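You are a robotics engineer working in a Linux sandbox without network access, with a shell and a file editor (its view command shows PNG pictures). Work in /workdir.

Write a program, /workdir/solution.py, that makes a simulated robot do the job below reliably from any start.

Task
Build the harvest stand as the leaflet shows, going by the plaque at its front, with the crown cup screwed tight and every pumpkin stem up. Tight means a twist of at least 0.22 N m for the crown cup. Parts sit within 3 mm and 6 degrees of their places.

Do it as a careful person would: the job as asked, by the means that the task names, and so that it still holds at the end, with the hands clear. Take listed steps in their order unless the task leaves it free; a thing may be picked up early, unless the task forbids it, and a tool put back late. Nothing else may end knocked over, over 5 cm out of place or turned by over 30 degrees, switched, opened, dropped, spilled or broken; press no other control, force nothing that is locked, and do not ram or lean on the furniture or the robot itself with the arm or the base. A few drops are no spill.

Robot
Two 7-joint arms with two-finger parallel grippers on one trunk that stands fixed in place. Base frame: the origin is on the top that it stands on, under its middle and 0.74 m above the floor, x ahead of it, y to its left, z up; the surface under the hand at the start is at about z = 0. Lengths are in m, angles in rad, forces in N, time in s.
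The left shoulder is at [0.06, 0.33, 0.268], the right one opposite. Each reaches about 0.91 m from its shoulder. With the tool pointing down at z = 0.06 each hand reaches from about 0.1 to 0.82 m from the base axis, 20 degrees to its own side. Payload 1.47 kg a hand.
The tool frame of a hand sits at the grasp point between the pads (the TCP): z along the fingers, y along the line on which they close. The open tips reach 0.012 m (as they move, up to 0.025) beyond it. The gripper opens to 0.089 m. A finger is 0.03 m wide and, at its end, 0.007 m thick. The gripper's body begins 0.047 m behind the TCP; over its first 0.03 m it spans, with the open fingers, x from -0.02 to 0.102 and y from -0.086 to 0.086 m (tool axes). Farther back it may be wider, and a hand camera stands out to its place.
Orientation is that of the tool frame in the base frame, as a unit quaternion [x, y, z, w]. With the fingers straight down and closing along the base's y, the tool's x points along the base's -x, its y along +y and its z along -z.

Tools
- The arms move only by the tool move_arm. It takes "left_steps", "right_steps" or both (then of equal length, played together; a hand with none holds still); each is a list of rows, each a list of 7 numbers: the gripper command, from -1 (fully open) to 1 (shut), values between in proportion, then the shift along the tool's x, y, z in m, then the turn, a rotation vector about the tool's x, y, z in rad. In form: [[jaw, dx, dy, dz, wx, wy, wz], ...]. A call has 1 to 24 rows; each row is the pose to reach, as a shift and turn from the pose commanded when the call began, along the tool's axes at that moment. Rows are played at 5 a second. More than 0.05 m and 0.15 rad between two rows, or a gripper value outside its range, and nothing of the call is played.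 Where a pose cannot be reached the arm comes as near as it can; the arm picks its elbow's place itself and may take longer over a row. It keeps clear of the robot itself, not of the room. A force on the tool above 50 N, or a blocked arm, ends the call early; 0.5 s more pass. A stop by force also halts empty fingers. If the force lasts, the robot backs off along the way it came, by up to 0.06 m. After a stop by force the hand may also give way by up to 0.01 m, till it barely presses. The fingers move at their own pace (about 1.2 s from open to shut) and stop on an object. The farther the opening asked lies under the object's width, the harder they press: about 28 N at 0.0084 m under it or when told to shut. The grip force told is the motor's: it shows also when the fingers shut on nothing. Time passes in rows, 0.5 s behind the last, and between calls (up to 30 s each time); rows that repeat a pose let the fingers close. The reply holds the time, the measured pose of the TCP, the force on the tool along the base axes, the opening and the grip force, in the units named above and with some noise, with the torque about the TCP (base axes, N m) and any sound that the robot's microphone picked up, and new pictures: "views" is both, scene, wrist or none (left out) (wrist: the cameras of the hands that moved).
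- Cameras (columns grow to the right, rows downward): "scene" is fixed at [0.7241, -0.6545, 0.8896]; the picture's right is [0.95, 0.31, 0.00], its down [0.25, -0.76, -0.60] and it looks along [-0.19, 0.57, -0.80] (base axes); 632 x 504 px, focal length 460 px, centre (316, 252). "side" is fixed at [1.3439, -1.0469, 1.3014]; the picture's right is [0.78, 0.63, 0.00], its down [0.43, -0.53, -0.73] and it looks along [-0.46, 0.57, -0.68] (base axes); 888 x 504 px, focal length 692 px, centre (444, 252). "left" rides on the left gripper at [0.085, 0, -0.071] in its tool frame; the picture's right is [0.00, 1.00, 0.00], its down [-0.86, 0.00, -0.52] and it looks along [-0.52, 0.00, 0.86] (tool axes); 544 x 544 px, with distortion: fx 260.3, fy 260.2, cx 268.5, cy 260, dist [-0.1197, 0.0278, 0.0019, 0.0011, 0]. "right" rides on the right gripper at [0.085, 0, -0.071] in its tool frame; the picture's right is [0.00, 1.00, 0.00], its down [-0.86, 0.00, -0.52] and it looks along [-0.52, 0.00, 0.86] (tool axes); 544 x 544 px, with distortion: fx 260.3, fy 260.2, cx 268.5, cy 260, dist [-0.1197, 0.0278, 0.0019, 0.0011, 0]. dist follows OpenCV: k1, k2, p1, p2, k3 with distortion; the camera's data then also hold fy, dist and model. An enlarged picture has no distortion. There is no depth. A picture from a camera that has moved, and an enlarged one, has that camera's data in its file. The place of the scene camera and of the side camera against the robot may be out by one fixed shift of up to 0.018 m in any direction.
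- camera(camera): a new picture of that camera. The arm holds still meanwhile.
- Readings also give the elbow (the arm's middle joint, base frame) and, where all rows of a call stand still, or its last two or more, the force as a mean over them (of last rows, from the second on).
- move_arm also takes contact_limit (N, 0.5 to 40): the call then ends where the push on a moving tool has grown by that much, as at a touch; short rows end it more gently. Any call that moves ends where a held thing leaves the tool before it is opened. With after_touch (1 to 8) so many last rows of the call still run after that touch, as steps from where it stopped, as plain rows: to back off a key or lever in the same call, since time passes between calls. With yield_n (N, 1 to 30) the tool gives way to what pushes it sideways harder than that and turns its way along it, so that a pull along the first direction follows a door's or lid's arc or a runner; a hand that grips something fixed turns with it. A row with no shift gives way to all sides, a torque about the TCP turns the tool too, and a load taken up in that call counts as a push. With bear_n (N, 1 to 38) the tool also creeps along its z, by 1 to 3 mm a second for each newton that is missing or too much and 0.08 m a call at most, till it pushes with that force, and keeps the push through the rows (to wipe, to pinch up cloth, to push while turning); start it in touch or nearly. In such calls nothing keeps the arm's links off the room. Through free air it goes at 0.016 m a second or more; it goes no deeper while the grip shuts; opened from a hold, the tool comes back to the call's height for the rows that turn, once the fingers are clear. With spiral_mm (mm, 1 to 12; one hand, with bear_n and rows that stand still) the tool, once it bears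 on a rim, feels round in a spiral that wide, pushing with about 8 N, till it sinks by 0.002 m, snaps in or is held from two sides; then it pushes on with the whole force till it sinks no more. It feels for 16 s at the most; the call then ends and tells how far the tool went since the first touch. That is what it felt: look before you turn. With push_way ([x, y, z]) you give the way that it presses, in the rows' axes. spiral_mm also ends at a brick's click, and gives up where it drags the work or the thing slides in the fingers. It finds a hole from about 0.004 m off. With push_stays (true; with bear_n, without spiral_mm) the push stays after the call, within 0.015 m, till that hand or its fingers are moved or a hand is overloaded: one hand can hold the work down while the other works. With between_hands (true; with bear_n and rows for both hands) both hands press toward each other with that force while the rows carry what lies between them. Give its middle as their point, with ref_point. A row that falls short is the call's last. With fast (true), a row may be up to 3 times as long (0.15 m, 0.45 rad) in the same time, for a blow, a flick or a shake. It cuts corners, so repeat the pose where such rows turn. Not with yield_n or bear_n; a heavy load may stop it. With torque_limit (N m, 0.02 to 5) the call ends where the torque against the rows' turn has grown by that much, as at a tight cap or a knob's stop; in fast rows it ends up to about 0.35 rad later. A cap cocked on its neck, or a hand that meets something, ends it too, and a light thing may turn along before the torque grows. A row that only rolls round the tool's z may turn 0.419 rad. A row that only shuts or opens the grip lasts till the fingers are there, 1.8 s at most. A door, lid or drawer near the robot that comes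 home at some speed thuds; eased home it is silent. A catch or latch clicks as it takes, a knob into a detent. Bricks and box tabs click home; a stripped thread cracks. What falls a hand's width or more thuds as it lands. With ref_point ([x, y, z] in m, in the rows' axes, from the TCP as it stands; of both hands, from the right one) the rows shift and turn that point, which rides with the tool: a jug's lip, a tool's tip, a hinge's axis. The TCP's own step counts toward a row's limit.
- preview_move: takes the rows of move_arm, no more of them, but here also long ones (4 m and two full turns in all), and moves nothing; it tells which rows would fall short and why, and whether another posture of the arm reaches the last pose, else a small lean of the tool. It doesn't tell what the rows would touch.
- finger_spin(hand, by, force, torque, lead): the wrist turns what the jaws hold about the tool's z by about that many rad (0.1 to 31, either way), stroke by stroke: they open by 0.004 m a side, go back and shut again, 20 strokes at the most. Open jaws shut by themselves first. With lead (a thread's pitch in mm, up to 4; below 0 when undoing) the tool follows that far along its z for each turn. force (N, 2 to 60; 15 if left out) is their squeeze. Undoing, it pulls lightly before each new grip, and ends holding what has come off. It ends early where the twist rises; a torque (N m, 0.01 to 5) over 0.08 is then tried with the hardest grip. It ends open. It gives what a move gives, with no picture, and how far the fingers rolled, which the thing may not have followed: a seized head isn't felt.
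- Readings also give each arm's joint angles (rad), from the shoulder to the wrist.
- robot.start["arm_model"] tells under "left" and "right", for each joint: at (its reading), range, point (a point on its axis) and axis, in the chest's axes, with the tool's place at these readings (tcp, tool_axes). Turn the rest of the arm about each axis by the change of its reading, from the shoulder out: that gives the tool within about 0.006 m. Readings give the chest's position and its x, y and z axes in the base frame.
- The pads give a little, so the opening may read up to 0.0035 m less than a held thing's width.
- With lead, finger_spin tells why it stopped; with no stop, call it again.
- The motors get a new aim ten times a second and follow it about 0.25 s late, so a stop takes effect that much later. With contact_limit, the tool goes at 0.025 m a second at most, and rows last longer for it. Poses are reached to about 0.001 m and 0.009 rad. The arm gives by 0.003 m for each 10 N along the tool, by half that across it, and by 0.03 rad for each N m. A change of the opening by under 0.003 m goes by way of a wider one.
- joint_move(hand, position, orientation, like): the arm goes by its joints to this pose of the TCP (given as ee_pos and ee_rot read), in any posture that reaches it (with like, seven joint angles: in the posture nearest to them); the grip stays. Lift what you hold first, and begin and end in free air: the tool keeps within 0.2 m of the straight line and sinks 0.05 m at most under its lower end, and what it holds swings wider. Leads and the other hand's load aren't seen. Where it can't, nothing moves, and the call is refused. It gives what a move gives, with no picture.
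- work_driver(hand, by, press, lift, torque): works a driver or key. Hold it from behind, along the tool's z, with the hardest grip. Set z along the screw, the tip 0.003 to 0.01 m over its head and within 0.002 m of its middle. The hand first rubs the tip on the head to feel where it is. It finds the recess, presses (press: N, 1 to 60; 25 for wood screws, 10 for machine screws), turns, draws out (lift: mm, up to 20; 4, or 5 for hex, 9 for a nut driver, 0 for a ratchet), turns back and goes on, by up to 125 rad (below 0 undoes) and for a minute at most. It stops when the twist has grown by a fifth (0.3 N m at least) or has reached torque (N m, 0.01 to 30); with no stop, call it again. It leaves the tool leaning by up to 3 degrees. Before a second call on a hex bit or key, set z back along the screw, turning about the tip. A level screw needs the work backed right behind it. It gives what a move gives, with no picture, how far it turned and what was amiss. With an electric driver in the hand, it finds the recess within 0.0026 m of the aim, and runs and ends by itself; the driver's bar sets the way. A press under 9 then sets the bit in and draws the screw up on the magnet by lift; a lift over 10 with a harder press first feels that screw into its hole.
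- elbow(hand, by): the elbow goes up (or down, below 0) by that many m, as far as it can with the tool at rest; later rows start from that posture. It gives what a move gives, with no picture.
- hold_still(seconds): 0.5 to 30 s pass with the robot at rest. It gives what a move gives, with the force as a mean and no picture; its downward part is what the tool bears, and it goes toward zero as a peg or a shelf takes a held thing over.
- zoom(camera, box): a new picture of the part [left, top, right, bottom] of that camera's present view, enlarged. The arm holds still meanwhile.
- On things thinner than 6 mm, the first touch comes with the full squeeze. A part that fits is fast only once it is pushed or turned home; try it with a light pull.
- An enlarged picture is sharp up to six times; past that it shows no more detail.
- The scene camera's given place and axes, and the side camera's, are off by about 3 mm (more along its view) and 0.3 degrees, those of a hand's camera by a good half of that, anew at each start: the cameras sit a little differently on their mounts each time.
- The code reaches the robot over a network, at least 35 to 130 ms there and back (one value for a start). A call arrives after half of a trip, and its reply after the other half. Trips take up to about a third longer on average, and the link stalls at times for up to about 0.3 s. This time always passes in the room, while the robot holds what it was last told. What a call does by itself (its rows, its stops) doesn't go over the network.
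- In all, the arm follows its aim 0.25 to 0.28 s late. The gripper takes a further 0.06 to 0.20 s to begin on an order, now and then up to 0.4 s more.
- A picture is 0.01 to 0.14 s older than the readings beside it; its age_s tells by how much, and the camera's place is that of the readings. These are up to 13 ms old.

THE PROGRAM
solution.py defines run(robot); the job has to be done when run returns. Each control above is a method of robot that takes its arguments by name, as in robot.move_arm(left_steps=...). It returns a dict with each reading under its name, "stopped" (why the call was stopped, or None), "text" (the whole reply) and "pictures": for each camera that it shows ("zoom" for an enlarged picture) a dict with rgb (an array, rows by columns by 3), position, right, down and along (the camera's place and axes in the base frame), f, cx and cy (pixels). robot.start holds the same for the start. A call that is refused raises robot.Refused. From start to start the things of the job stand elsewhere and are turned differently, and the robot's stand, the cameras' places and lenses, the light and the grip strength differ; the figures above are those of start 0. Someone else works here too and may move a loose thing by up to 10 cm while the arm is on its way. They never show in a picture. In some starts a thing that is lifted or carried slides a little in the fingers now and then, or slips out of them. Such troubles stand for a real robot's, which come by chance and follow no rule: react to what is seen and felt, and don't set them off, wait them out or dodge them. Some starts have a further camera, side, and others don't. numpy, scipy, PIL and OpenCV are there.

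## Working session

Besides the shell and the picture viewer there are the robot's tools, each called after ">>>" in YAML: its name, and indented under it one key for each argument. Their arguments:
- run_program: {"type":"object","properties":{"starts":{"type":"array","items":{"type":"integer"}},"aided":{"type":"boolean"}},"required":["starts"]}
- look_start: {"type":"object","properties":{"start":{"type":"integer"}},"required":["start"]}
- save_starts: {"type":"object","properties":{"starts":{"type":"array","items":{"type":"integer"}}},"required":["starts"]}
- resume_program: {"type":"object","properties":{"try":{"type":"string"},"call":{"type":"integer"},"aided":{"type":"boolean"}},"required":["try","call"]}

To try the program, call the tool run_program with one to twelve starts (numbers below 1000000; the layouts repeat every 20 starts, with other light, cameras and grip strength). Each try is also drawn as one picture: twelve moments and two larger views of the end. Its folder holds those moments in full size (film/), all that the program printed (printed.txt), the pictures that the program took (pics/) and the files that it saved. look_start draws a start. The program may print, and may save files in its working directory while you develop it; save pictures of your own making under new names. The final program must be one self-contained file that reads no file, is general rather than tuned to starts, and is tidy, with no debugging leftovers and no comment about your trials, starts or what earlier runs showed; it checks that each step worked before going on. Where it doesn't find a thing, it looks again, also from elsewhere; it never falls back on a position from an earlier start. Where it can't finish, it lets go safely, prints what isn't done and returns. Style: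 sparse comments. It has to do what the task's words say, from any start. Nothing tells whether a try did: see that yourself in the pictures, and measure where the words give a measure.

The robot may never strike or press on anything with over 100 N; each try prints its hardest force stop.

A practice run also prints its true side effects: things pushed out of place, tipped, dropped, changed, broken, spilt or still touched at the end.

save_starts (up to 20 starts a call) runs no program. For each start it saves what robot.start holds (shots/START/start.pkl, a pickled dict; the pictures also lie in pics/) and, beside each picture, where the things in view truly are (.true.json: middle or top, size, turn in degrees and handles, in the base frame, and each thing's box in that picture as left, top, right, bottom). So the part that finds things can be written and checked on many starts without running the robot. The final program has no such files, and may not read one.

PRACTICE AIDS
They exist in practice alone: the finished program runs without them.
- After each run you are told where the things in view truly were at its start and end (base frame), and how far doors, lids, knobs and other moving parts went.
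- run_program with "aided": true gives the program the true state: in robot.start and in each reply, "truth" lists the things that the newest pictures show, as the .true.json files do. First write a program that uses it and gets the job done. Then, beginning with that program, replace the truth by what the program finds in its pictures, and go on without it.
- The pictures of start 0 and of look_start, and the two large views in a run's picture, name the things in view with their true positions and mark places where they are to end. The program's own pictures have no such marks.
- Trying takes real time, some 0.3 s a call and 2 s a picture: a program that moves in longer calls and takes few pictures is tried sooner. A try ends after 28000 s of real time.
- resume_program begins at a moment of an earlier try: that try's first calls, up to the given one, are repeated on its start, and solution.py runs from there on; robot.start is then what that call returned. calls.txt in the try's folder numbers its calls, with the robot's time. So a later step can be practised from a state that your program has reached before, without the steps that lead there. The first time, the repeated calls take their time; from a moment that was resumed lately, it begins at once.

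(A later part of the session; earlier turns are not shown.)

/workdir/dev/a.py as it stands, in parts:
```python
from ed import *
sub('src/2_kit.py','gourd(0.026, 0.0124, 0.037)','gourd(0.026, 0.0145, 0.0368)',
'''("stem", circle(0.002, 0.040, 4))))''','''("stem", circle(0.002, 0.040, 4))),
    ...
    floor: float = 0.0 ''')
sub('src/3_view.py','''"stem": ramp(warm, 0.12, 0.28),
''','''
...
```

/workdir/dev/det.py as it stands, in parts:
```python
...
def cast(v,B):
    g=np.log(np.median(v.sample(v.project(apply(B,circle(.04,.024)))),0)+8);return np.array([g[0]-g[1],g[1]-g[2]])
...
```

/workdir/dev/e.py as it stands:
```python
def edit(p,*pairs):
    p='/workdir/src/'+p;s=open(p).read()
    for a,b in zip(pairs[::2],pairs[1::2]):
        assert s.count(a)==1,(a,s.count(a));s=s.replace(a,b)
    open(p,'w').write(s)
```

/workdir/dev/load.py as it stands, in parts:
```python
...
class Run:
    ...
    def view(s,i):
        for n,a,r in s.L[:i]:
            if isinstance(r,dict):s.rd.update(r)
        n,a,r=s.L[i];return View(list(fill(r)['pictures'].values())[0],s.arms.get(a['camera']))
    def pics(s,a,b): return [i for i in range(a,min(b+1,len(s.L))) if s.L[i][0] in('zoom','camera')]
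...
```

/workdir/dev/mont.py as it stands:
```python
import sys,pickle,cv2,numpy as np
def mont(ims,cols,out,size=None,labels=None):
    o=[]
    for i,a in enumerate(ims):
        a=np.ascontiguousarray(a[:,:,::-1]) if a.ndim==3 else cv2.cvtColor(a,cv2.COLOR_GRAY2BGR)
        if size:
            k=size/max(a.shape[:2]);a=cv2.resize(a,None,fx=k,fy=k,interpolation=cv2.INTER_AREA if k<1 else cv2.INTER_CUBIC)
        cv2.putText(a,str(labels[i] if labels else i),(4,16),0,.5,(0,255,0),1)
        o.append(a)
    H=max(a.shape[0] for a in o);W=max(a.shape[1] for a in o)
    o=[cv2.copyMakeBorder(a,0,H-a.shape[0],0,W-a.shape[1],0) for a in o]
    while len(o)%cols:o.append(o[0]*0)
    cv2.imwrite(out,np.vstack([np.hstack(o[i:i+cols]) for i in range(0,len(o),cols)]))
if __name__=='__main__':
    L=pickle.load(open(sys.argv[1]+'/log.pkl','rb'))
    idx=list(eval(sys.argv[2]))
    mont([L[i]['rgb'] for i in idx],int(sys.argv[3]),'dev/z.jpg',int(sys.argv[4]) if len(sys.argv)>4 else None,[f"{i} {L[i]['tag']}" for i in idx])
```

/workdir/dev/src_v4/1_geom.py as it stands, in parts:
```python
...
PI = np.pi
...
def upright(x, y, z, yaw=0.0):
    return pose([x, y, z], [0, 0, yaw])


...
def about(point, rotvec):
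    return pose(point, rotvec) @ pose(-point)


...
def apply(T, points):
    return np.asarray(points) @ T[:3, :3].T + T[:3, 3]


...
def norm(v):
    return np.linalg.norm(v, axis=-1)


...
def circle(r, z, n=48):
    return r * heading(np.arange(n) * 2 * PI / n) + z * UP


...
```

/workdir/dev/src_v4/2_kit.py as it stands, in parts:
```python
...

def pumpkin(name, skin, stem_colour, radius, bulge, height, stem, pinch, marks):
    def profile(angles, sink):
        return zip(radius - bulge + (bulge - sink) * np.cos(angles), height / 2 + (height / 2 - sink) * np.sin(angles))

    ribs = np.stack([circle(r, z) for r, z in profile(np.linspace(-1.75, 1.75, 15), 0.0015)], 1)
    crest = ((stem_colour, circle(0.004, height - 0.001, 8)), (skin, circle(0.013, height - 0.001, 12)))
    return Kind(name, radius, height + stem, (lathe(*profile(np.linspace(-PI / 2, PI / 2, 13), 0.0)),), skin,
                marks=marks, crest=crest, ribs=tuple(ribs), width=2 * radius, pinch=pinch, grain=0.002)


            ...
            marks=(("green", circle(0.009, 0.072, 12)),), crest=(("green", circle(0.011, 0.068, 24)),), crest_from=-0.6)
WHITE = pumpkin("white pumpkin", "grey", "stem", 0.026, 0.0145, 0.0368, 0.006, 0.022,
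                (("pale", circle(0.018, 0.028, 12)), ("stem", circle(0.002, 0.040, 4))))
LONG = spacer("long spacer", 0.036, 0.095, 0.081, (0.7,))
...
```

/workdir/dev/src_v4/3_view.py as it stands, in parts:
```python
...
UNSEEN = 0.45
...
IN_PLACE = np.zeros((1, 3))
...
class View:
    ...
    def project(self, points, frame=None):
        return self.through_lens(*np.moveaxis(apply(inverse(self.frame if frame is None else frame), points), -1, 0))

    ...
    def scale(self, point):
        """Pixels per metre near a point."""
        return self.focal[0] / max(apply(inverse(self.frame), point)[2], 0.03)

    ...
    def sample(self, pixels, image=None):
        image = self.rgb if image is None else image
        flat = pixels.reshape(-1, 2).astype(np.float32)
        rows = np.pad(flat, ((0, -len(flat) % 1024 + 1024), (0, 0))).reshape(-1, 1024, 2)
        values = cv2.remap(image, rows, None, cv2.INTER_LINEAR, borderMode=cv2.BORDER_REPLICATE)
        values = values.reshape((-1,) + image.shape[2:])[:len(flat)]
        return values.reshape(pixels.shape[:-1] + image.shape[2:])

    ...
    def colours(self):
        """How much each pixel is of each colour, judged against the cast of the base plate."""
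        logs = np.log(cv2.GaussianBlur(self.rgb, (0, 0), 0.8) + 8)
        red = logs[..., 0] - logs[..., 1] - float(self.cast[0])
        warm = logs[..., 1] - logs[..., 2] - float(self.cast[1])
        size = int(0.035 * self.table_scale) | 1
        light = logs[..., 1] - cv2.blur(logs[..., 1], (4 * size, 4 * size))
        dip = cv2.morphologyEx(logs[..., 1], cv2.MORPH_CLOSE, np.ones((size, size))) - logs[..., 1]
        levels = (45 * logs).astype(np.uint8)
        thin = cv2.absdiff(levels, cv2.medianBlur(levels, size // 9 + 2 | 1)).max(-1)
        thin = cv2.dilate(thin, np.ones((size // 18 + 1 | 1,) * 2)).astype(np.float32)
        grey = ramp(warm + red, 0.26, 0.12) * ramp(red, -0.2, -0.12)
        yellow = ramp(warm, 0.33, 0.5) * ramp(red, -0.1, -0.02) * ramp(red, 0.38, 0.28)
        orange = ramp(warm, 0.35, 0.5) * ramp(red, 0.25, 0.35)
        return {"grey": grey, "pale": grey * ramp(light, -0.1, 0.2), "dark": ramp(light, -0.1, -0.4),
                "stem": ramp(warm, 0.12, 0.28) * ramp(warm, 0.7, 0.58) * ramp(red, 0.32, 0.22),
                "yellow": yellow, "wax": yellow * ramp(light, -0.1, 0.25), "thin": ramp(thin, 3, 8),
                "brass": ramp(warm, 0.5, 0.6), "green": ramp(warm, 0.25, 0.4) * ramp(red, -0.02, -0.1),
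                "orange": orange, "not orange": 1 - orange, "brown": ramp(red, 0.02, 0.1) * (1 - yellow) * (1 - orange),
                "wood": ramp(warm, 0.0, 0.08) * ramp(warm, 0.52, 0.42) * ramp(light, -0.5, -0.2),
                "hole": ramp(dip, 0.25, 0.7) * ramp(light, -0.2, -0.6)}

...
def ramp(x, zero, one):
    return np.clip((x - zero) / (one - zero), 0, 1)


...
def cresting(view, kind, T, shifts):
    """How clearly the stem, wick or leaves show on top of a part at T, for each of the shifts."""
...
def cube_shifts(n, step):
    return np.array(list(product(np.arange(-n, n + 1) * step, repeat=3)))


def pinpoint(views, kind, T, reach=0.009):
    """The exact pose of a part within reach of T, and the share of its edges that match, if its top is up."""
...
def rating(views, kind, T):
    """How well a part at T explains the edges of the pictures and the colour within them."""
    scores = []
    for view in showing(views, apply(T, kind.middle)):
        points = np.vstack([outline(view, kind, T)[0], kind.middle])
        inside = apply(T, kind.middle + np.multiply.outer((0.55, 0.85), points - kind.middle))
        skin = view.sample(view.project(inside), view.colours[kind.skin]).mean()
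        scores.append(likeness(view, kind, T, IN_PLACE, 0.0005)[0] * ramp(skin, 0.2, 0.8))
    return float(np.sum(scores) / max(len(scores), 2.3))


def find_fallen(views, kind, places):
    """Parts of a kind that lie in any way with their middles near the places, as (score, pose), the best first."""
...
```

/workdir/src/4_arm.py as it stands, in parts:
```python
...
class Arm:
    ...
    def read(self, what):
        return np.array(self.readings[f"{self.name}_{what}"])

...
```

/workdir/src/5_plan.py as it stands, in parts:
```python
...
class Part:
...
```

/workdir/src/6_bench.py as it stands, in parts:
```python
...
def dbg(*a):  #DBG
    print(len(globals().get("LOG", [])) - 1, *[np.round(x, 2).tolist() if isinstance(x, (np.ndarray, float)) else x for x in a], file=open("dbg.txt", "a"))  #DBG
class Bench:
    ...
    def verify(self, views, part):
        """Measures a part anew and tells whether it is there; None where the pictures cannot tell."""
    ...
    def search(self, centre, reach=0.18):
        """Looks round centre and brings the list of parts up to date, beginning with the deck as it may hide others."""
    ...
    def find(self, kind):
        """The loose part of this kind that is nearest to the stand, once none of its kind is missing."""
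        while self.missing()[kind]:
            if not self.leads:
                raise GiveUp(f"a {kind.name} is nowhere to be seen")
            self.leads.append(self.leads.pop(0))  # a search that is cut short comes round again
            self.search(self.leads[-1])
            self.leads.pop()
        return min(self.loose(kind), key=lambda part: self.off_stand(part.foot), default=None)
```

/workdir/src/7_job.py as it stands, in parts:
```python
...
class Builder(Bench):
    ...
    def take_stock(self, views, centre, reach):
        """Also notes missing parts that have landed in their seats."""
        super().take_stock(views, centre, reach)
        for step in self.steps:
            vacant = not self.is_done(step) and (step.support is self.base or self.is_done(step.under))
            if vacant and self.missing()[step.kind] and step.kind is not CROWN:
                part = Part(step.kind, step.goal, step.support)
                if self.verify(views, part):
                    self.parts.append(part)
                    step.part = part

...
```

```bash
cd /workdir && cat src/5_plan.py | head -60; cat dev/wp.py; echo ------; cat dev/wp2.py; echo ------; cat dev/rate_notes.py; echo -----; cat dev/job7.py; cat dev/hook.py; cat dev/load.py
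```

```text
# ---------------------------------------------------------------- keeping clear

WRIST = circle(0.05, -0.05, 8)
MAST = (-0.03, 0.0, 0.07, 0.0, 1.0)
TABLE = (0.0, 0.0, 2.0, 0.0, MAT_TOP)


@dataclass(eq=False)
class Part:
    kind: Kind
    pose: np.ndarray
    support: "Part" = None

    @property
    def foot(self):
        return self.pose[:3, 3]

    @property
    def fallen(self):
        return self.pose[2, 2] < np.cos(0.18)

    def cylinders(self):
        """Upright cylinders (x, y, radius, bottom, top) that hold the part."""
        if self.fallen:
            heights = apply(self.pose, self.kind.hull)[:, 2]
            spine = apply(self.pose, np.outer(np.linspace(0.014, self.kind.height - 0.014, 4), UP))
            return [(x, y, self.kind.radius, heights.min(), heights.max()) for x, y, _ in spine]
        x, y, z = self.foot
        body = [(x, y, self.kind.radius, z, z + self.kind.height)]
        if self.kind is BASE:
            return body + [(x, y, 0.010, z, z + POST_TOP), (x, y, 0.004, z, z + STUD_TOP)]
        return body + [(x, y, 0.018, z, z + 0.024)] * (self.kind is DECK)


def bounds(kind, T, margin=0.0):
    return apply(T, lathe((kind.radius + margin, -margin / 2), (kind.radius + margin, kind.height + margin / 2)))


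@cache
def hand_points(gap):
    """Points over the hand, its camera and the wrist, in the tool frame."""
    boxes = [*gripper_boxes(gap),
             ([-0.030, -0.052, -0.11], [0.030, 0.052, -0.09]), ([-0.056, -0.020, -0.11], [-0.030, 0.020, -0.08]),
             ([0.074, -0.013, -0.09], [0.108, 0.013, -0.062]), ([0.045, -0.006, -0.10], [0.060, 0.006, -0.09])]
    clouds = [lathe((0.041, -0.13), (0.045, -0.17), (0.05, -0.21), (0.05, -0.28))[::3]]
    for low, high in boxes:
        axes = [np.linspace(a, b, int((b - a) / 0.025) + 2) for a, b in zip(low, high)]
        clouds.append(np.stack(np.meshgrid(*axes), -1).reshape(-1, 3))
    return np.vstack(clouds)


def clearance(points, cylinders):
    c = np.array(cylinders)
    aside = norm(points[:, None, :2] - c[:, :2]) - c[:, 2]
    return np.maximum(aside, points[:, 2:] - c[:, 4]).min()


def ceiling(points, cylinders, margin):
    c = np.array(cylinders)
    return ((norm(points[:, None, :2] - c[:, :2]) < c[:, 2] + margin) * c[:, 4]).max(1)
from load import *
CASES=[('033_start61',(308,317),(.381,-.196,.019)),('033_start57',(450,458),(.522,-.24,.028)),('033_start57',(358,364),(.552,-.236,.028)),('033_start2',(274,280),(.414,-.165,.019)),('033_start2',(311,317),(.572,-.04,.04))]
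if __name__=='__main__':
    ims=[];lab=[]
    for d,(a,b),c in CASES:
        R=Run(d);c=np.array(c)
        for i in R.pics(a,b)[-3:]:
            v=R.view(i);u=v.project(c);r=.05*v.scale(c);g=np.stack(np.meshgrid(np.linspace(-r,r,200),np.linspace(-r,r,200)),-1)+u
            ims+=[v.sample(g).astype(np.uint8),(255*v.sample(g,v.colours['grey'])).astype(np.uint8)];lab+=[f'{d[-2:]} {i}','']
    mont(ims,6,'z.jpg',None,lab)
------
from load import *
R=Run('033_start2');vs=[R.view(i) for i in R.pics(274,280)[-3:]]
P=[Part(KINDS[n],T) for n,T in R.state['parts'] if n not in('long spacer',) and not(n=='white pumpkin')]
obs=[c for p in P for c in p.cylinders()]
for v in vs:v.hiders=[(x,y,r-.001,l+.002,h-.002) for x,y,r,l,h in obs]
c=np.array([.414,-.165,.02])
print([l for l in open('/workdir/runs/033_start2/dbg.txt') if l.startswith('280 ') and 'glimpse' in l])
pl=resting_places(vs,WHITE,np.array([.45,-.12,.04]),.18,obs);print(len(pl),norm(pl-c).min())
print([float(v.sample(v.project(c),cv2.GaussianBlur(v.colours['grey'],(0,0),.008*v.scale(c)))) for v in vs])
for s,T in find_fallen(vs,WHITE,c+cube_shifts(4,.003))[:1]:print(s,apply(T,WHITE.middle)*1000,T[2,2],[likeness(v,WHITE,T,IN_PLACE,.0005) for v in vs])
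for s,T in find_fallen(vs,WHITE,pl)[:4]:print(s,apply(T,WHITE.middle)*1000,T[2,2])
------
from load import *
import load
rows=[]
for f in sorted(glob.glob('/workdir/runs/0*/notes.pkl')):
    d=f.split('/')[-2]
    try:R=Run(d)
    except Exception as e: continue
    for i,kn,T,obs,P,score in pickle.load(open(f,'rb')):
        k=KINDS[kn]
        if k.rings:continue
        vs=[R.view(j) for j in R.pics(i-30,i)[-3:]]
        for v in vs:v.hiders=[(x,y,r-.001,l+.002,h-.002) for x,y,r,l,h in obs]
        o=[]
        for v in showing(vs,apply(P,k.middle)):
            pts=np.vstack([outline(v,k,P)[0],k.middle]);ins=apply(P,k.middle+np.multiply.outer((.55,.85),pts-k.middle))
            lg=np.log(v.sample(v.project(ins))+8);s=lg[...,0]-lg[...,2]-sum(v.cast)
            ar=np.log(v.sample(v.project(apply(P,k.middle)+circle(.04,0)))+8);a=ar[...,0]-ar[...,2]-sum(v.cast)
            o.append((likeness(v,k,P,IN_PLACE,.0005)[0],v.sample(v.project(ins),v.colours[k.skin]).mean(),np.median(s),np.median(a)))
        rows.append((d,i,kn,apply(P,k.middle),np.degrees(np.arccos(min(P[2,2],1))),score,np.array(o)))
pickle.dump(rows,open('rated.pkl','wb'))
for d,i,kn,c,t,s,o in rows:
    if kn=='white pumpkin':print(d[:3],d[9:],i,np.round(c*1000).astype(int),round(t),round(s,2),'like',o[:,0],'skin',o[:,1],'sat %.2f around %.2f'%(o[:,2].max(),o[:,3].min()))
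for kn in KINDS:
    r=sorted(x[5] for x in rows if x[2]==kn and x[0][:3]>='027')
    if r:print(kn,KINDS[kn].doubt,np.array(r))
-----


NOTES=[]
_real=run
def run(robot):
    import pickle
    rng=np.random.default_rng(int(robot.start['pictures']['scene']['rgb'].sum())%10000)
    swing,place=Arm.swing,Builder.place;st={'n':-1};left=dict(DROP)
    def place2(s,arm,step,yaw):
        st['n']=0 if rng.random()<left.get(step.kind.name,0) else -1
        if st['n']==0:left[step.kind.name]-=1
        try:place(s,arm,step,yaw)
        finally:st['n']=-1
    def swing2(arm,T):
        if arm.loaded and st['n']==0 and rng.random()<.7:
            st['n']=-1
            way=between(arm.tool,T,8);n=rng.integers(0,6);rows=arm.rows(way)
            for r in list(rows.values())[0][n:]:r[0]=-1
            dbg('DROP',B.held.kind.name,n)
            arm.loaded=False;arm.call('move_arm',fast=True,**rows);arm.play([arm.tool]*2);arm.loaded=True
            arm.call('hold_still',seconds=.5)
        swing(arm,T)
    lower=Builder.lower;low=dict(LOW)
    def lower2(s,arm,step,seated):
        if rng.random()<low.get(step.kind.name,0):
            low[step.kind.name]=0;dbg('DROP low',step.kind.name);o=arm.opening
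            arm.set_opening(step.kind.width+.012);arm.play([raised(arm.tool,.06)]);arm.opening=o
            raise Trouble('the hand is empty')
        lower(s,arm,step,seated)
    Arm.swing,Builder.place,Builder.lower=swing2,place2,lower2
    import builtins
    globals()['print']=lambda *a,**k:builtins.print(*a,**k) if 'trying again' not in str(a[0]) else None
    try:_real(robot)
    finally:pickle.dump(NOTES,open('notes.pkl','wb'))
DROP={'thyme plug':.5,'white pumpkin':.25,'long spacer':.3,'round deck':.2,'candle cup':.25,'candle':.3,'orange pumpkin':.2,'short spacer':.3,'crown cup':.3}
LOW={}


_run=run
def run(robot):
    import pickle,time,traceback
    log=[]
    def strip(r):
        r=dict(r);r['pictures']={c:{k:v for k,v in p.items() if k!='rgb'} for c,p in r.get('pictures',{}).items()};return r
    st=dict(robot.start)
    if 'left' not in st.get('pictures',{}) or 'right' not in st['pictures']:
        st.update(robot.hold_still(seconds=0.5));st['pictures']={c:robot.camera(camera=c)['pictures'][c] for c in('left','right','scene')}
    class W:
        start=st;Refused=robot.Refused
        def __getattr__(s,n):
            def f(**k):
                try:r=getattr(robot,n)(**k)
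                except robot.Refused as e:
                    log.append((n,k,str(e)));raise
                log.append((n,k,strip(r)));return r
            return f
    log.append(('start',{},strip(robot.start)))
    globals()['LOG']=log
    t=time.time();c=time.process_time()
    init=Builder.__init__
    def keep(s,r):
        init(s,r);globals()['B']=s
    Builder.__init__=keep
    try:_run(W())
    except Exception as e: traceback.print_exc(file=open('dbg.txt','a'));print(repr(e))
    finally:
        pickle.dump(dict(arms={a.name:(a.mount,a.cast) for a in B.arms},parts=[(p.kind.name,p.pose) for p in B.parts],clutter=B.clutter and B.clutter.heights),open('state.pkl','wb'))
        pickle.dump(log,open('log.pkl','wb'));print('real %.0f cpu %.0f'%(time.time()-t,time.process_time()-c))
import glob,pickle,json,sys,os,time
sys.path.insert(0,'/workdir/dev')
from mont import mont
for _f in sorted(glob.glob('/workdir/src/[0-9]*.py')): exec(compile(open(_f).read(),_f,'exec'))
def start(i): return pickle.load(open(f'/workdir/shots/{i}/start.pkl','rb'))
def truth(i):
    d={}
    for f in glob.glob(f'/workdir/shots/{i%20}/pics/*.true.json'):
        for t in json.load(open(f))['things']: d[(t['name'],tuple(t['centre']))]=t
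    return list(d.values())
def runlog(d): return pickle.load(open(d+'/log.pkl','rb'))
def draw(im,view,kind,T,col=(0,0,255),k=1,r=4):
    p,n,b=outline(view,kind,T)
    for u in view.project(apply(T,p)): cv2.circle(im,tuple(np.round(((u+.5)*k-.5)*8).astype(int)),r,col,-1,cv2.LINE_AA,3)
    return im
def replies(d):
    L=runlog(d);files=sorted(glob.glob(d+'/pics/*.png'),key=lambda f:int(os.path.basename(f).split('_')[0]))
    nums=sorted({int(os.path.basename(f).split('_')[0]) for f in files});k=0
    for n,a,r in L:
        if isinstance(r,dict) and r['pictures']:
            for c,p in r['pictures'].items(): p['file']=f'{d}/pics/{nums[k]:03d}_{c}.png' if k<len(nums) else None
            k+=1
    return L
def fill(r):
    r=dict(r);r['pictures']={c:dict(p,rgb=np.ascontiguousarray(cv2.imread(p['file'])[:,:,::-1])) for c,p in r['pictures'].items()};return r
class Run:
    def __init__(s,d):
        d=glob.glob(f'/workdir/runs/{d}')[0];s.L=replies(d);s.state=pickle.load(open(d+'/state.pkl','rb'));st=fill(s.L[0][2]);s.rd=dict(st)
        s.arms={h:Arm(type('R',(),{'start':st}),s.rd,h) for h in('left','right')}
        for h,a in s.arms.items():a.mount,a.cast=s.state['arms'][h]
    def view(s,i):
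        for n,a,r in s.L[:i]:
            if isinstance(r,dict):s.rd.update(r)
        n,a,r=s.L[i];return View(list(fill(r)['pictures'].values())[0],s.arms.get(a['camera']))
    def pics(s,a,b): return [i for i in range(a,min(b+1,len(s.L))) if s.L[i][0] in('zoom','camera')]
    def show(s,idx,cols=4,size=400): mont([u8(s.view(i)) for i in idx],cols,'/workdir/dev/z.jpg',size,idx)
NAMES={'thumb pot':POT,'thyme plug':PLUG,'baby pumpkin':WHITE,'long spacer':LONG,'short spacer':SHORT,'round deck':DECK,'candle cup':CUP,'beeswax candle':CANDLE,'stand base':BASE}
def parts(i):
    o=[(NAMES[t['name']],upright(*t['centre'][:2],t['foot_top_z'][0],np.radians(t['yaw']-90))) for t in truth(i)]
    D=[T for k,T in o if k is DECK][0]
    for k,x,y in((CANDLE,.505,.35),(ORANGE,.6,.135),(ORANGE,.6,.209),(ORANGE,.6,.282),(CROWN,.593,.363)): o.append((k,D@upright(x-.407,y-.225,0)))
    return o
def sview(s,c): return Arm(type('R',(),{'start':s}),s,c).lens if c in('left','right') else View(s['pictures'][c])
def unkeep(d):
    v=View.__new__(View);v.__dict__.update(d);v.rgb=v.rgb.astype(np.float32);return v
KINDS={k.name:k for k in [BASE,*KIT]}
def u8(v): return np.ascontiguousarray(v.rgb.astype(np.uint8))
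np.set_printoptions(precision=2,suppress=True,linewidth=200)
def records(pat,**w):
    for d in sorted(glob.glob('/workdir/runs/'+pat)):
        if not os.path.exists(d+'/rec.pkl'):continue
        R=Run(os.path.basename(d))
        for e in pickle.load(open(d+'/rec.pkl','rb')):
            if all(e[k] in (v if isinstance(v,tuple) else (v,)) for k,v in w.items()):
                e['view']=R.view(e['i']);e['view'].hiders=e['hiders'];e['run']=os.path.basename(d);e['R']=R
                c=[t for t in e['truth'] or [] if t['name'] in NAMES and NAMES[t['name']].name==e['kind']]
                e['true']=min(c,key=lambda t:norm(np.array(t['centre'])-e['T'][:3,3])) if c else None
                yield e
def drops(pat='022_*'):
    for d in sorted(glob.glob('/workdir/runs/'+pat)):
        R=Run(os.path.basename(d))
        for e in pickle.load(open(d+'/drops.pkl','rb')):
            i=e['idx'][0];j=max(k for k in range(i) if R.L[k][0]=='zoom' and k<i-1)
            tool=R.view(j).tool[:3,3];tr=R.L[j][2].get('truth') or []
            same=lambda L:[t for t in L if t['name'] in NAMES and NAMES[t['name']].name==e['kind']]
            after={tuple(t['centre']):t for k in e['idx'] for t in same(R.L[k][2].get('truth') or [])}
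            old={tuple(t['centre']) for k in range(j+1) if isinstance(R.L[k][2],dict) for t in same(R.L[k][2].get('truth') or [])}
            new=[t for c,t in after.items() if all(norm(np.array(c)-o)>.0015 for o in old)]
            e['true']=min(new,key=lambda t:norm((t['centre']-e['c'])[:2])) if new else None
            e['R']=R;e['run']=os.path.basename(d);yield e
def nearest_yaw(kind, T, former): return yaw_of(former) + wrap(yaw_of(T) - yaw_of(former), 2 * PI / 3 if kind is BASE else PI / 2)
```

```bash
cd /workdir/dev && cat > wp3.py <<'E'
from load import *
rows=pickle.load(open('rated.pkl','rb'))
for d,i,kn,c,t,s,o in rows:
    if kn=='white pumpkin':
        alt=(o[:,0]*ramp(o[:,1],.1,.5)).sum()/max(len(o),2.3)
        print(d[:3],d[9:],i,np.round(c*1000).astype(int),round(t),'%.2f alt %.2f'%(s,alt),o[:,0],o[:,1])
E
python3 wp3.py | tail -50
```

```text
025 17 726 [ 556 -262   27] 2 0.59 alt 0.59 [0.62 0.59 0.55] [0.95 0.83 0.84]
025 17 815 [ 568 -209   29] 31 0.56 alt 0.56 [0.59 0.56 0.53] [0.87 0.8  0.84]
025 17 864 [ 652 -108   26] 2 0.60 alt 0.60 [0.65 0.58 0.58] [0.95 0.8  0.9 ]
025 3 304 [ 499 -183   25] 73 0.59 alt 0.59 [0.4  0.71 0.65] [0.87 0.92 0.97]
025 3 327 [ 582 -352   28] 0 0.51 alt 0.51 [0.48 0.46 0.59] [0.91 0.89 0.95]
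025 3 401 [ 423 -408   27] 2 0.58 alt 0.58 [0.59 0.53 0.62] [0.94 0.85 0.95]
025 4 391 [ 399 -157   24] 84 0.54 alt 0.54 [0.47 0.65 0.51] [0.87 0.96 0.9 ]
025 4 415 [ 584 -416   27] 0 0.59 alt 0.59 [0.6  0.53 0.62] [0.89 0.92 0.97]
025 4 467 [ 555 -225   26] 0 0.59 alt 0.59 [0.57 0.64 0.56] [0.91 0.96 0.97]
025 6 409 [ 446 -349   27] 5 0.58 alt 0.58 [0.63 0.56 0.55] [0.9  0.85 0.95]
025 6 499 [ 423 -390   26] 3 0.56 alt 0.56 [0.55 0.55 0.58] [0.9  0.8  0.93]
025 6 524 [ 422 -390   26] 3 0.59 alt 0.59 [0.62 0.53 0.63] [0.91 0.8  0.93]
025 7 543 [ 404 -439   26] 4 0.56 alt 0.56 [0.55 0.52 0.6 ] [0.93 0.85 0.93]
025 7 711 [407 225  27] 3 0.56 alt 0.56 [0.57 0.54 0.58] [0.93 0.85 0.92]
025 7 801 [407 225  27] 2 0.55 alt 0.55 [0.63 0.51 0.51] [0.91 0.83 0.89]
025 7 842 [406 226  28] 0 0.57 alt 0.57 [0.61 0.5  0.61] [0.92 0.86 0.91]
025 7 883 [406 225  27] 2 0.58 alt 0.58 [0.66 0.5  0.57] [0.93 0.85 0.92]
025 7 924 [408 225  27] 2 0.58 alt 0.58 [0.63 0.53 0.57] [0.92 0.86 0.93]
025 7 965 [407 225  27] 4 0.56 alt 0.56 [0.58 0.51 0.6 ] [0.92 0.84 0.92]
025 7 1005 [406 226  27] 3 0.57 alt 0.57 [0.67 0.54 0.52] [0.94 0.86 0.92]
027 11 279 [ 398 -461   27] 4 0.54 alt 0.55 [0.58 0.54 0.52] [0.89 0.78 0.88]
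033 12 447 [ 388 -286   28] 34 0.40 alt 0.46 [0.44 0.4  0.54] [0.75 0.61 0.77]
033 12 469 [ 607 -343   29] 151 0.40 alt 0.48 [0.45 0.47 0.53] [0.68 0.64 0.74]
033 12 494 [ 590 -438   49] 8 0.11 alt 0.14 [0.01 0.42 0.  ] [0.46 0.67 0.54]
033 12 508 [ 580 -437   27] 4 0.55 alt 0.56 [0.64 0.43 0.59] [0.88 0.78 0.91]
033 14 363 [ 463 -135   44] 24 0.41 alt 0.41 [0.36 0.42 0.46] [0.82 0.83 0.87]
033 14 381 [ 584 -454   27] 3 0.52 alt 0.55 [0.57 0.48 0.58] [0.81 0.69 0.87]
033 16 367 [ 393 -454   25] 4 0.52 alt 0.54 [0.54 0.53 0.54] [0.92 0.75 0.91]
033 4 307 [ 416 -304   33] 92 0.56 alt 0.56 [0.55 0.56 0.57] [0.94 0.95 0.95]
033 4 332 [ 583 -427   27] 0 0.60 alt 0.60 [0.6  0.57 0.64] [0.9  0.92 0.97]
033 57 414 [ 552 -236   29] 31 0.41 alt 0.48 [0.52 0.47 0.46] [0.75 0.7  0.67]
033 57 437 [ 657 -116   29] 26 0.51 alt 0.56 [0.53 0.45 0.71] [0.75 0.69 0.78]
033 57 458 [ 521 -238   29] 149 0.37 alt 0.49 [0.53 0.49 0.44] [0.73 0.62 0.6 ]
033 57 472 [ 521 -239   29] 31 0.37 alt 0.49 [0.53 0.51 0.44] [0.72 0.63 0.59]
033 57 486 [ 521 -238   29] 149 0.38 alt 0.50 [0.54 0.48 0.47] [0.72 0.63 0.6 ]
033 57 504 [ 521 -238   29] 149 0.38 alt 0.50 [0.54 0.49 0.46] [0.71 0.63 0.61]
033 61 317 [ 381 -196   20] 6 0.35 alt 0.35 [0.03 0.49 0.52] [0.97 0.83 0.85]
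033 61 328 [ 381 -196   20] 0 0.32 alt 0.32 [0.01 0.43 0.52] [0.97 0.81 0.87]
033 61 348 [ 381 -196   20] 8 0.32 alt 0.32 [0.02 0.48 0.45] [0.97 0.83 0.88]
033 61 368 [ 381 -196   19] 3 0.33 alt 0.33 [0.02 0.53 0.44] [0.96 0.83 0.88]
033 61 548 [ 381 -196   20] 3 0.36 alt 0.36 [0.03 0.54 0.5 ] [0.97 0.85 0.9 ]
033 61 559 [ 381 -196   19] 3 0.34 alt 0.34 [0.01 0.5  0.51] [0.97 0.82 0.9 ]
033 63 341 [ 408 -354   26] 0 0.56 alt 0.56 [0.55 0.54 0.61] [0.92 0.81 0.93]
```

```bash
cd /workdir/dev && cat > wp4.py <<'E'
from load import *
ims=[];lab=[]
for d,idx in (('033_start57',(414,437,458)),('033_start12',(447,469,508))):
    R=Run(d)
    for i,kn,T,obs,P,score in pickle.load(open(f'/workdir/runs/{d}/notes.pkl','rb')):
        if i in idx:
            c=apply(P,WHITE.middle);F=P@about(WHITE.middle,[PI,0,0])
            U=P if P[2,2]>0 else F
            for j in R.pics(i-30,i)[-3:]:
                v=R.view(j);u=v.project(c);r=.04*v.scale(c);g=np.stack(np.meshgrid(np.linspace(-r,r,240),np.linspace(-r,r,240)),-1)+u
                ims+=[v.sample(g).astype(np.uint8)];lab+=[f'{d[-2:]} {j} %.2f'%cresting(v,WHITE,U,IN_PLACE)[0]]
mont(ims,6,'z.jpg',None,lab)
E
python3 wp4.py
```

```text
(no output)
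```

View /workdir/dev/z.jpg

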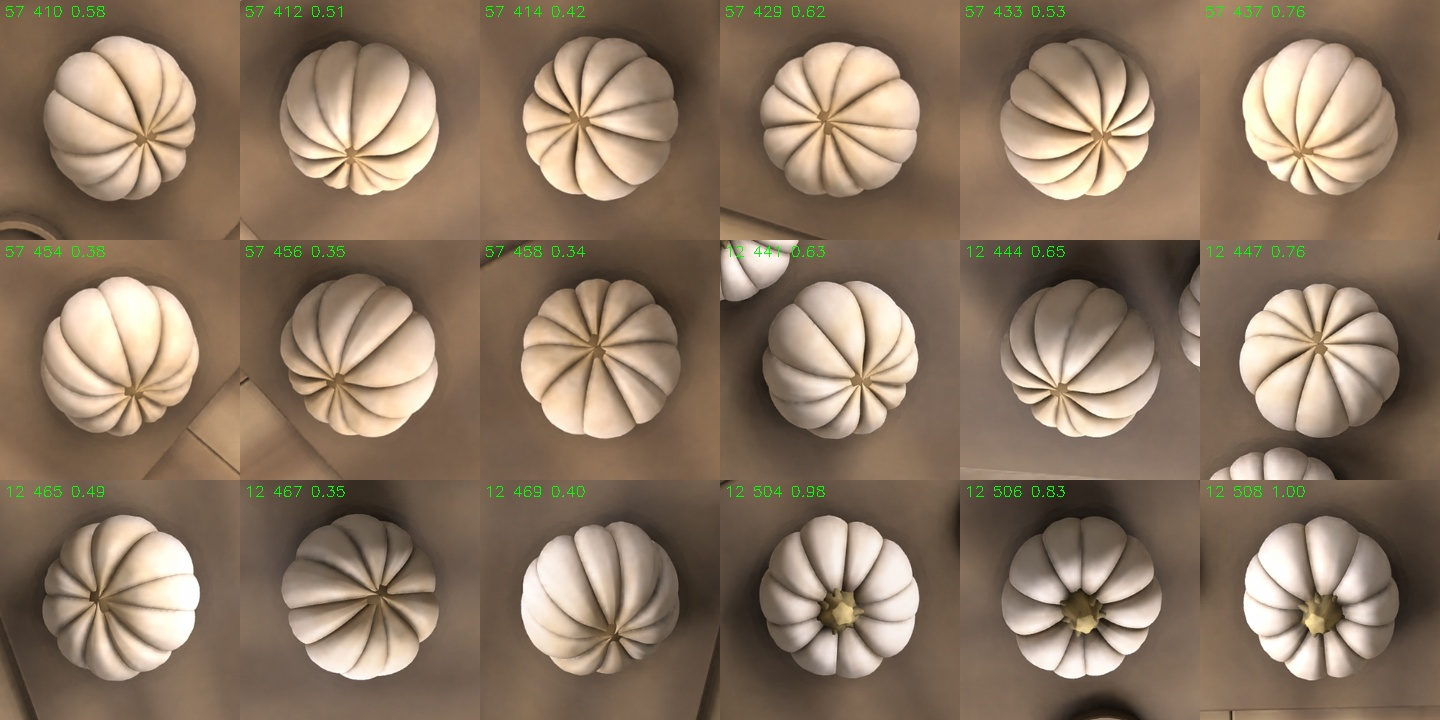

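```bash
cd /workdir/dev && cat > wp5.py <<'E'
from load import *
DOWN={('033_start57',i) for i in (414,437,458,472,486,504)}|{('033_start12',447),('033_start12',469)}
out=[]
def feats(v,U):
    logs=np.log(cv2.GaussianBlur(v.rgb,(0,0),.8)+8)
    red=logs[...,0]-logs[...,1]-float(v.cast[0]);warm=logs[...,1]-logs[...,2]-float(v.cast[1])
    size=int(.035*v.table_scale)|1
    dip=cv2.morphologyEx(logs[...,1],cv2.MORPH_CLOSE,np.ones((size,size)))-logs[...,1]
    F=np.stack([red,warm,dip],-1).astype(np.float32)
    return [v.sample(v.project(apply(U,circle(r,.0358,16))),F) for r in(.004,.005,.013)]
for f in sorted(glob.glob('/workdir/runs/0*/notes.pkl')):
    d=f.split('/')[-2]
    try:R=Run(d)
    except Exception: continue
    n=0
    for i,kn,T,obs,P,score in pickle.load(open(f,'rb')):
        if kn!='white pumpkin' or score<.3 or abs(P[2,2])<.75:continue
        n+=1
        if n>3 and (d,i) not in DOWN:continue
        U=P if P[2,2]>0 else P@about(WHITE.middle,[PI,0,0])
        out.append((d,i,(d,i) in DOWN or P[2,2]<0,P[2,2],[feats(R.view(j),U) for j in R.pics(i-30,i)[-3:]]))
pickle.dump(out,open('wp5.pkl','wb'))
for d,i,dn,z,F in sorted(out,key=lambda o:o[2]):
    F=np.array(F);print(d[:3],d[9:],i,dn,'%.2f'%z,np.median(F[:,0],(0,1)),np.median(F[:,1],(0,1)),np.median(F[:,2],(0,1)))
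E
python3 wp5.py
```

```text
025 17 726 False 1.00 [0.1  0.37 0.84] [0.09 0.35 0.92] [0.01 0.03 0.1 ]
025 17 815 False 0.86 [0.08 0.34 0.48] [0.09 0.34 0.61] [0.04 0.07 0.21]
025 17 864 False 1.00 [0.09 0.36 0.67] [0.09 0.34 0.9 ] [0.02 0.04 0.27]
025 3 327 False 1.00 [0.09 0.37 0.95] [0.07 0.34 0.91] [0.   0.04 0.25]
025 3 401 False 1.00 [0.08 0.36 0.69] [0.08 0.34 0.88] [-0.    0.04  0.28]
025 4 415 False 1.00 [0.09 0.35 0.63] [0.09 0.33 0.8 ] [0.02 0.04 0.16]
025 4 467 False 1.00 [0.09 0.35 0.58] [0.1  0.32 0.71] [0.02 0.03 0.2 ]
025 6 409 False 1.00 [0.11 0.37 0.9 ] [0.1  0.35 0.88] [0.01 0.04 0.16]
025 6 499 False 1.00 [0.09 0.35 0.68] [0.09 0.33 0.92] [0.02 0.04 0.23]
025 6 524 False 1.00 [0.09 0.35 0.67] [0.09 0.34 0.85] [0.01 0.04 0.18]
025 7 543 False 1.00 [0.1  0.37 0.79] [0.09 0.36 0.76] [0.02 0.04 0.25]
025 7 711 False 1.00 [0.1  0.36 0.61] [0.1  0.36 0.75] [-0.02  0.02  0.1 ]
025 7 801 False 1.00 [0.12 0.37 0.9 ] [0.1  0.36 0.77] [-0.04  0.01  0.06]
027 11 279 False 1.00 [0.1  0.38 0.64] [0.1  0.36 0.76] [0.02 0.05 0.21]
033 12 508 False 1.00 [0.08 0.35 0.83] [0.08 0.33 0.88] [0.   0.05 0.16]
033 14 363 False 0.91 [0.08 0.33 0.52] [0.08 0.33 0.68] [0.03 0.07 0.29]
033 14 381 False 1.00 [0.1  0.36 0.71] [0.08 0.34 0.79] [0.02 0.05 0.25]
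033 16 367 False 1.00 [0.1  0.37 0.68] [0.09 0.37 0.8 ] [-0.03  0.02  0.11]
033 4 332 False 1.00 [0.08 0.35 0.64] [0.09 0.34 0.77] [0.01 0.04 0.16]
033 61 317 False 0.99 [0.09 0.34 0.5 ] [0.08 0.3  0.56] [0.04 0.06 0.2 ]
033 61 328 False 1.00 [0.09 0.32 0.37] [0.08 0.31 0.74] [0.04 0.05 0.16]
033 61 348 False 0.99 [0.09 0.34 0.61] [0.08 0.29 0.52] [0.03 0.05 0.17]
033 63 341 False 1.00 [0.11 0.37 0.69] [0.1  0.34 0.81] [0.01 0.04 0.15]
033 12 447 True 0.83 [0.08 0.22 0.42] [0.07 0.2  0.32] [0.02 0.1  0.1 ]
033 12 469 True -0.88 [0.11 0.25 0.47] [0.1  0.24 0.47] [0.05 0.13 0.27]
033 57 414 True 0.86 [0.1  0.24 0.35] [0.08 0.2  0.29] [0.04 0.11 0.14]
033 57 437 True 0.90 [0.1  0.23 0.33] [0.09 0.22 0.31] [0.03 0.11 0.1 ]
033 57 458 True -0.86 [0.11 0.24 0.38] [0.1  0.22 0.38] [0.06 0.12 0.14]
033 57 472 True 0.86 [0.11 0.26 0.45] [0.1  0.23 0.45] [0.06 0.13 0.18]
033 57 486 True -0.86 [0.11 0.25 0.38] [0.11 0.24 0.4 ] [0.05 0.12 0.14]
033 57 504 True -0.86 [0.1  0.25 0.38] [0.11 0.24 0.39] [0.05 0.12 0.15]
```

```bash
cd /workdir/dev && cat > wp6.py <<'E'
from load import *
import re,ast
exec(open('wp5.py').read().split('for f in sorted')[0])
res=[]
for f in sorted(glob.glob('/workdir/runs/02[89]*/dbg.txt')+glob.glob('/workdir/runs/033*/dbg.txt')):
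    d=f.split('/')[-2];R=Run(d);cur=None;far=None
    ends=[T for n,T in R.state['parts'] if n=='white pumpkin']
    for l in open(f):
        m=re.match(r'(\d+) (\S.*?) (left|right) tilt',l)
        if m:cur=m[2]
        if cur!='white pumpkin':continue
        w=l.split()
        if len(w)<2:continue
        todo=[]
        if w[1]=='far':far=int(w[0])
        if w[1]=='pick' and float(w[-1])>.3:
            T=upright(*np.array(ast.literal_eval(re.search(r'\[.*\]',l)[0]))/1000);todo=[('far',far,T),('pick',int(w[0]),T)]
        if w[1]=='placed' and float(w[-1])>.3:
            v=R.view(int(w[0]));todo=[('placed',int(w[0]),min(ends,key=lambda T:norm(v.project(T[:3,3])-np.array(v.rgb.shape[1::-1])/2)))]
        for n,i,T in todo:
            v=R.view(i);T,m=pinpoint([v],WHITE,T);res.append((d,i,n,cresting(v,WHITE,T,IN_PLACE)[0],feats(v,T)))
pickle.dump(res,open('wp6.pkl','wb'));print(len(res))
E
time python3 wp6.py
cat > wp7.py <<'E'
from load import *
A=pickle.load(open('wp5.pkl','rb'));N=pickle.load(open('wp6.pkl','rb'))
def sc(F,k,a,b,c,d):
    r,w,p=np.moveaxis(np.array(F)[...,k,:,:],-1,0);r2,w2,_=np.moveaxis(np.array(F)[...,2,:,:],-1,0)
    return (ramp(w,a,b)*ramp(w,.7,.58)*ramp(r,.32,.22)*ramp(p,c,d)).mean(-1)*(ramp(w2+r2,.26,.12)*ramp(r2,-.2,-.12)).mean(-1)
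for k in(0,1):
  for q in((.12,.28,-1,-.5),(.2,.32,-1,-.5),(.22,.3,-1,-.5),(.12,.28,.15,.5),(.12,.28,.3,.6),(.18,.3,.15,.5),(.2,.3,.2,.5)):
    print(k,q,'down',np.sort([sc(F,k,*q).mean() for *_,dn,z,F in A if dn])[-3:],'up',np.sort([sc(F,k,*q).mean() for *_,dn,z,F in A if not dn])[:3],*[(n,np.sort([sc(F,k,*q) for _,_,m,_,F in N if m==n])[:3]) for n in('far','pick','placed')])
E
python3 wp7.py | sed 's/array//g'
```

```text
249
0 (0.12, 0.28, -1, -0.5) down [0.46 0.46 0.5 ] up [0.6  0.61 0.62] ('far', ([0.81, 0.82, 0.86], dtype=float32)) ('pick', ([0.82, 0.83, 0.84], dtype=float32)) ('placed', ([0.82, 0.84, 0.85], dtype=float32))
0 (0.2, 0.32, -1, -0.5) down [0.26 0.26 0.27] up [0.59 0.6  0.6 ] ('far', ([0.76, 0.82, 0.85], dtype=float32)) ('pick', ([0.82, 0.83, 0.83], dtype=float32)) ('placed', ([0.82, 0.84, 0.84], dtype=float32))
0 (0.22, 0.3, -1, -0.5) down [0.24 0.25 0.26] up [0.6  0.61 0.61] ('far', ([0.79, 0.82, 0.84], dtype=float32)) ('pick', ([0.82, 0.83, 0.84], dtype=float32)) ('placed', ([0.82, 0.84, 0.85], dtype=float32))
0 (0.12, 0.28, 0.15, 0.5) down [0.32 0.34 0.38] up [0.5  0.51 0.52] ('far', ([0.67, 0.67, 0.68], dtype=float32)) ('pick', ([0.8 , 0.82, 0.82], dtype=float32)) ('placed', ([0.7 , 0.73, 0.75], dtype=float32))
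0 (0.12, 0.28, 0.3, 0.6) down [0.25 0.27 0.32] up [0.43 0.43 0.47] ('far', ([0.56, 0.59, 0.59], dtype=float32)) ('pick', ([0.73, 0.73, 0.74], dtype=float32)) ('placed', ([0.52, 0.54, 0.57], dtype=float32))
0 (0.18, 0.3, 0.15, 0.5) down [0.27 0.28 0.3 ] up [0.49 0.51 0.52] ('far', ([0.67, 0.67, 0.68], dtype=float32)) ('pick', ([0.8 , 0.82, 0.82], dtype=float32)) ('placed', ([0.7 , 0.73, 0.75], dtype=float32))
0 (0.2, 0.3, 0.2, 0.5) down [0.24 0.26 0.28] up [0.48 0.5  0.5 ] ('far', ([0.65, 0.66, 0.66], dtype=float32)) ('pick', ([0.79, 0.81, 0.81], dtype=float32)) ('placed', ([0.68, 0.7 , 0.72], dtype=float32))
1 (0.12, 0.28, -1, -0.5) down [0.4  0.41 0.43] up [0.55 0.55 0.62] ('far', ([0.76, 0.8 , 0.82], dtype=float32)) ('pick', ([0.77, 0.77, 0.77], dtype=float32)) ('placed', ([0.8 , 0.82, 0.82], dtype=float32))
1 (0.2, 0.32, -1, -0.5) down [0.18 0.2  0.21] up [0.49 0.5  0.56] ('far', ([0.67, 0.7 , 0.71], dtype=float32)) ('pick', ([0.65, 0.68, 0.71], dtype=float32)) ('placed', ([0.74, 0.75, 0.77], dtype=float32))
1 (0.22, 0.3, -1, -0.5) down [0.18 0.19 0.2 ] up [0.5  0.51 0.58] ('far', ([0.67, 0.68, 0.71], dtype=float32)) ('pick', ([0.66, 0.68, 0.71], dtype=float32)) ('placed', ([0.74, 0.75, 0.76], dtype=float32))
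1 (0.12, 0.28, 0.15, 0.5) down [0.29 0.3  0.31] up [0.47 0.48 0.58] ('far', ([0.66, 0.68, 0.68], dtype=float32)) ('pick', ([0.73, 0.74, 0.77], dtype=float32)) ('placed', ([0.74, 0.74, 0.74], dtype=float32))
1 (0.12, 0.28, 0.3, 0.6) down [0.23 0.25 0.25] up [0.42 0.43 0.55] ('far', ([0.57, 0.6 , 0.61], dtype=float32)) ('pick', ([0.64, 0.66, 0.69], dtype=float32)) ('placed', ([0.61, 0.62, 0.62], dtype=float32))
1 (0.18, 0.3, 0.15, 0.5) down [0.22 0.23 0.24] up [0.44 0.45 0.56] ('far', ([0.63, 0.64, 0.67], dtype=float32)) ('pick', ([0.7 , 0.72, 0.72], dtype=float32)) ('placed', ([0.71, 0.71, 0.72], dtype=float32))
1 (0.2, 0.3, 0.2, 0.5) down [0.2  0.2  0.21] up [0.42 0.43 0.55] ('far', ([0.6 , 0.61, 0.66], dtype=float32)) ('pick', ([0.68, 0.69, 0.71], dtype=float32)) ('placed', ([0.67, 0.68, 0.69], dtype=float32))
real	0m26.424s
user	0m48.745s
sys	0m1.067s
```

```bash
cd /workdir/dev && cp -r ../src ../src_v5 && python3 - <<'E'
from e import edit
edit('2_kit.py',
'marks=marks, crest=crest, ribs=tuple(ribs), width=2 * radius, pinch=pinch, grain=0.002)',
'marks=marks, crest=crest, ribs=tuple(ribs), width=2 * radius, pinch=pinch, grain=0.002, doubt=0.27)',
'pumpkin("white pumpkin", "grey", "stem",','pumpkin("white pumpkin", "grey", "olive",')
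edit('3_view.py',
'''        return {"grey": grey, "pale": grey * ramp(light, -0.1, 0.2), "dark": ramp(light, -0.1, -0.4),
                "stem": ramp(warm, 0.12, 0.28) * ramp(warm, 0.7, 0.58) * ramp(red, 0.32, 0.22),
''','''        stem = ramp(warm, 0.12, 0.28) * ramp(warm, 0.7, 0.58) * ramp(red, 0.32, 0.22)
        return {"grey": grey, "pale": grey * ramp(light, -0.1, 0.2), "dark": ramp(light, -0.1, -0.4),
                "stem": stem, "olive": stem * ramp(warm, 0.22, 0.3),
''',
'''IN_PLACE, 0.0005)[0] * ramp(skin, 0.2, 0.8))''','''IN_PLACE, 0.0005)[0] * ramp(skin, 0.2, 0.5 if kind is WHITE else 0.8))''')
edit('6_bench.py','f"a {kind.name} is nowhere','f"one {kind.name} is nowhere')
edit('7_job.py','''                if self.verify(views, part):
''','''                if self.verify(views, part) and any(cresting(v, step.kind, part.pose, IN_PLACE) > UNSEEN for v in views):
''')
E
python3 wp3.py | awk '{for(i=1;i<=NF;i++) if($i=="alt" && $(i+1)<0.4) print}' | head -30; python3 wp2.py
cat > wp8.py <<'E'
from load import *
for d,idx in (('033_start57',(414,437,458,472)),('033_start12',(447,469,494,508)),('033_start61',(317,328)),('033_start14',(363,)),('033_start4',(307,))):
    R=Run(d)
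    for i,kn,T,obs,P,score in pickle.load(open(f'/workdir/runs/{d}/notes.pkl','rb')):
        if i in idx:
            vs=[R.view(j) for j in R.pics(i-30,i)[-3:]]
            for v in vs:v.hiders=[(x,y,r-.001,l+.002,h-.002) for x,y,r,l,h in obs]
            s,Q=find_fallen(vs,WHITE,apply(T,WHITE.middle)+cube_shifts(4,.003))[0]
            print(d,i,'%.2f %d -> %.2f %d'%(score,np.degrees(np.arccos(min(P[2,2],1))),s,np.degrees(np.arccos(min(Q[2,2],1)))))
E
python3 wp8.py
```

```text
033 12 494 [ 590 -438   49] 8 0.11 alt 0.14 [0.01 0.42 0.  ] [0.46 0.67 0.54]
033 61 317 [ 381 -196   20] 6 0.35 alt 0.35 [0.03 0.49 0.52] [0.97 0.83 0.85]
033 61 328 [ 381 -196   20] 0 0.32 alt 0.32 [0.01 0.43 0.52] [0.97 0.81 0.87]
033 61 348 [ 381 -196   20] 8 0.32 alt 0.32 [0.02 0.48 0.45] [0.97 0.83 0.88]
033 61 368 [ 381 -196   19] 3 0.33 alt 0.33 [0.02 0.53 0.44] [0.96 0.83 0.88]
033 61 548 [ 381 -196   20] 3 0.36 alt 0.36 [0.03 0.54 0.5 ] [0.97 0.85 0.9 ]
033 61 559 [ 381 -196   19] 3 0.34 alt 0.34 [0.01 0.5  0.51] [0.97 0.82 0.9 ]
['280    glimpse white pumpkin [448.58, 34.84, 50.5] 0.16\n', '280    glimpse white pumpkin [454.08, -106.66, 31.0] 0.15\n', '280    glimpse white pumpkin [411.58, -165.16, 21.0] 0.14\n']
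10550 0.0014142135623731135
[0.5477733612060547, 0.5782619714736938, 0.6920390129089355]
0.2719519485656246 [ 411.5 -165.    21.5] -0.9127937314712288 [array([0.35]), array([0.24]), array([0.37])]
0.2714364045065529 [ 412. -165.   22.] -0.9227249236692274
0.16413227642473605 [448.   34.5  52. ] -0.19842104586406104
0.14402545985208015 [ 454.  -106.5   31. ] -0.4682179765068558
0.13466620601370669 [563.  -36.5  30. ] -0.1486099527805028
033_start57 414 0.41 30 -> 0.46 151
033_start57 437 0.51 25 -> 0.49 151
033_start57 458 0.37 148 -> 0.49 148
033_start57 472 0.37 30 -> 0.50 148
033_start12 447 0.40 33 -> 0.45 148
033_start12 469 0.40 151 -> 0.48 151
033_start12 494 0.11 8 -> 0.14 6
033_start12 508 0.55 3 -> 0.55 3
033_start61 317 0.35 6 -> 0.34 6
033_start61 328 0.32 0 -> 0.31 8
033_start14 363 0.41 24 -> 0.40 28
033_start4 307 0.56 92 -> 0.56 92
```

```bash
cd /workdir/dev && python3 - <<'E'
from e import edit
edit('2_kit.py',
'def pumpkin(name, skin, stem_colour, radius, bulge, height, stem, pinch, marks):','def pumpkin(name, skin, stem_colour, radius, bulge, height, stem, pinch, marks, **more):',
'grain=0.002, doubt=0.27)','grain=0.002, **more)',
'("stem", circle(0.002, 0.040, 4))))','("stem", circle(0.002, 0.040, 4))), doubt=0.25)')
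edit('7_job.py','''                part = Part(step.kind, step.goal, step.support)
                if self.verify(views, part) and any(cresting(v, step.kind, part.pose, IN_PLACE) > UNSEEN for v in views):
''','''                part = Part(step.kind, step.goal, step.support)
                there = self.verify(views, part)
                if there and any(cresting(view, part.kind, part.pose, IN_PLACE) > UNSEEN for view in views):
''')
E
cd .. && sh dev/mk.sh dev/job7.py
```

```text
(no output)
```

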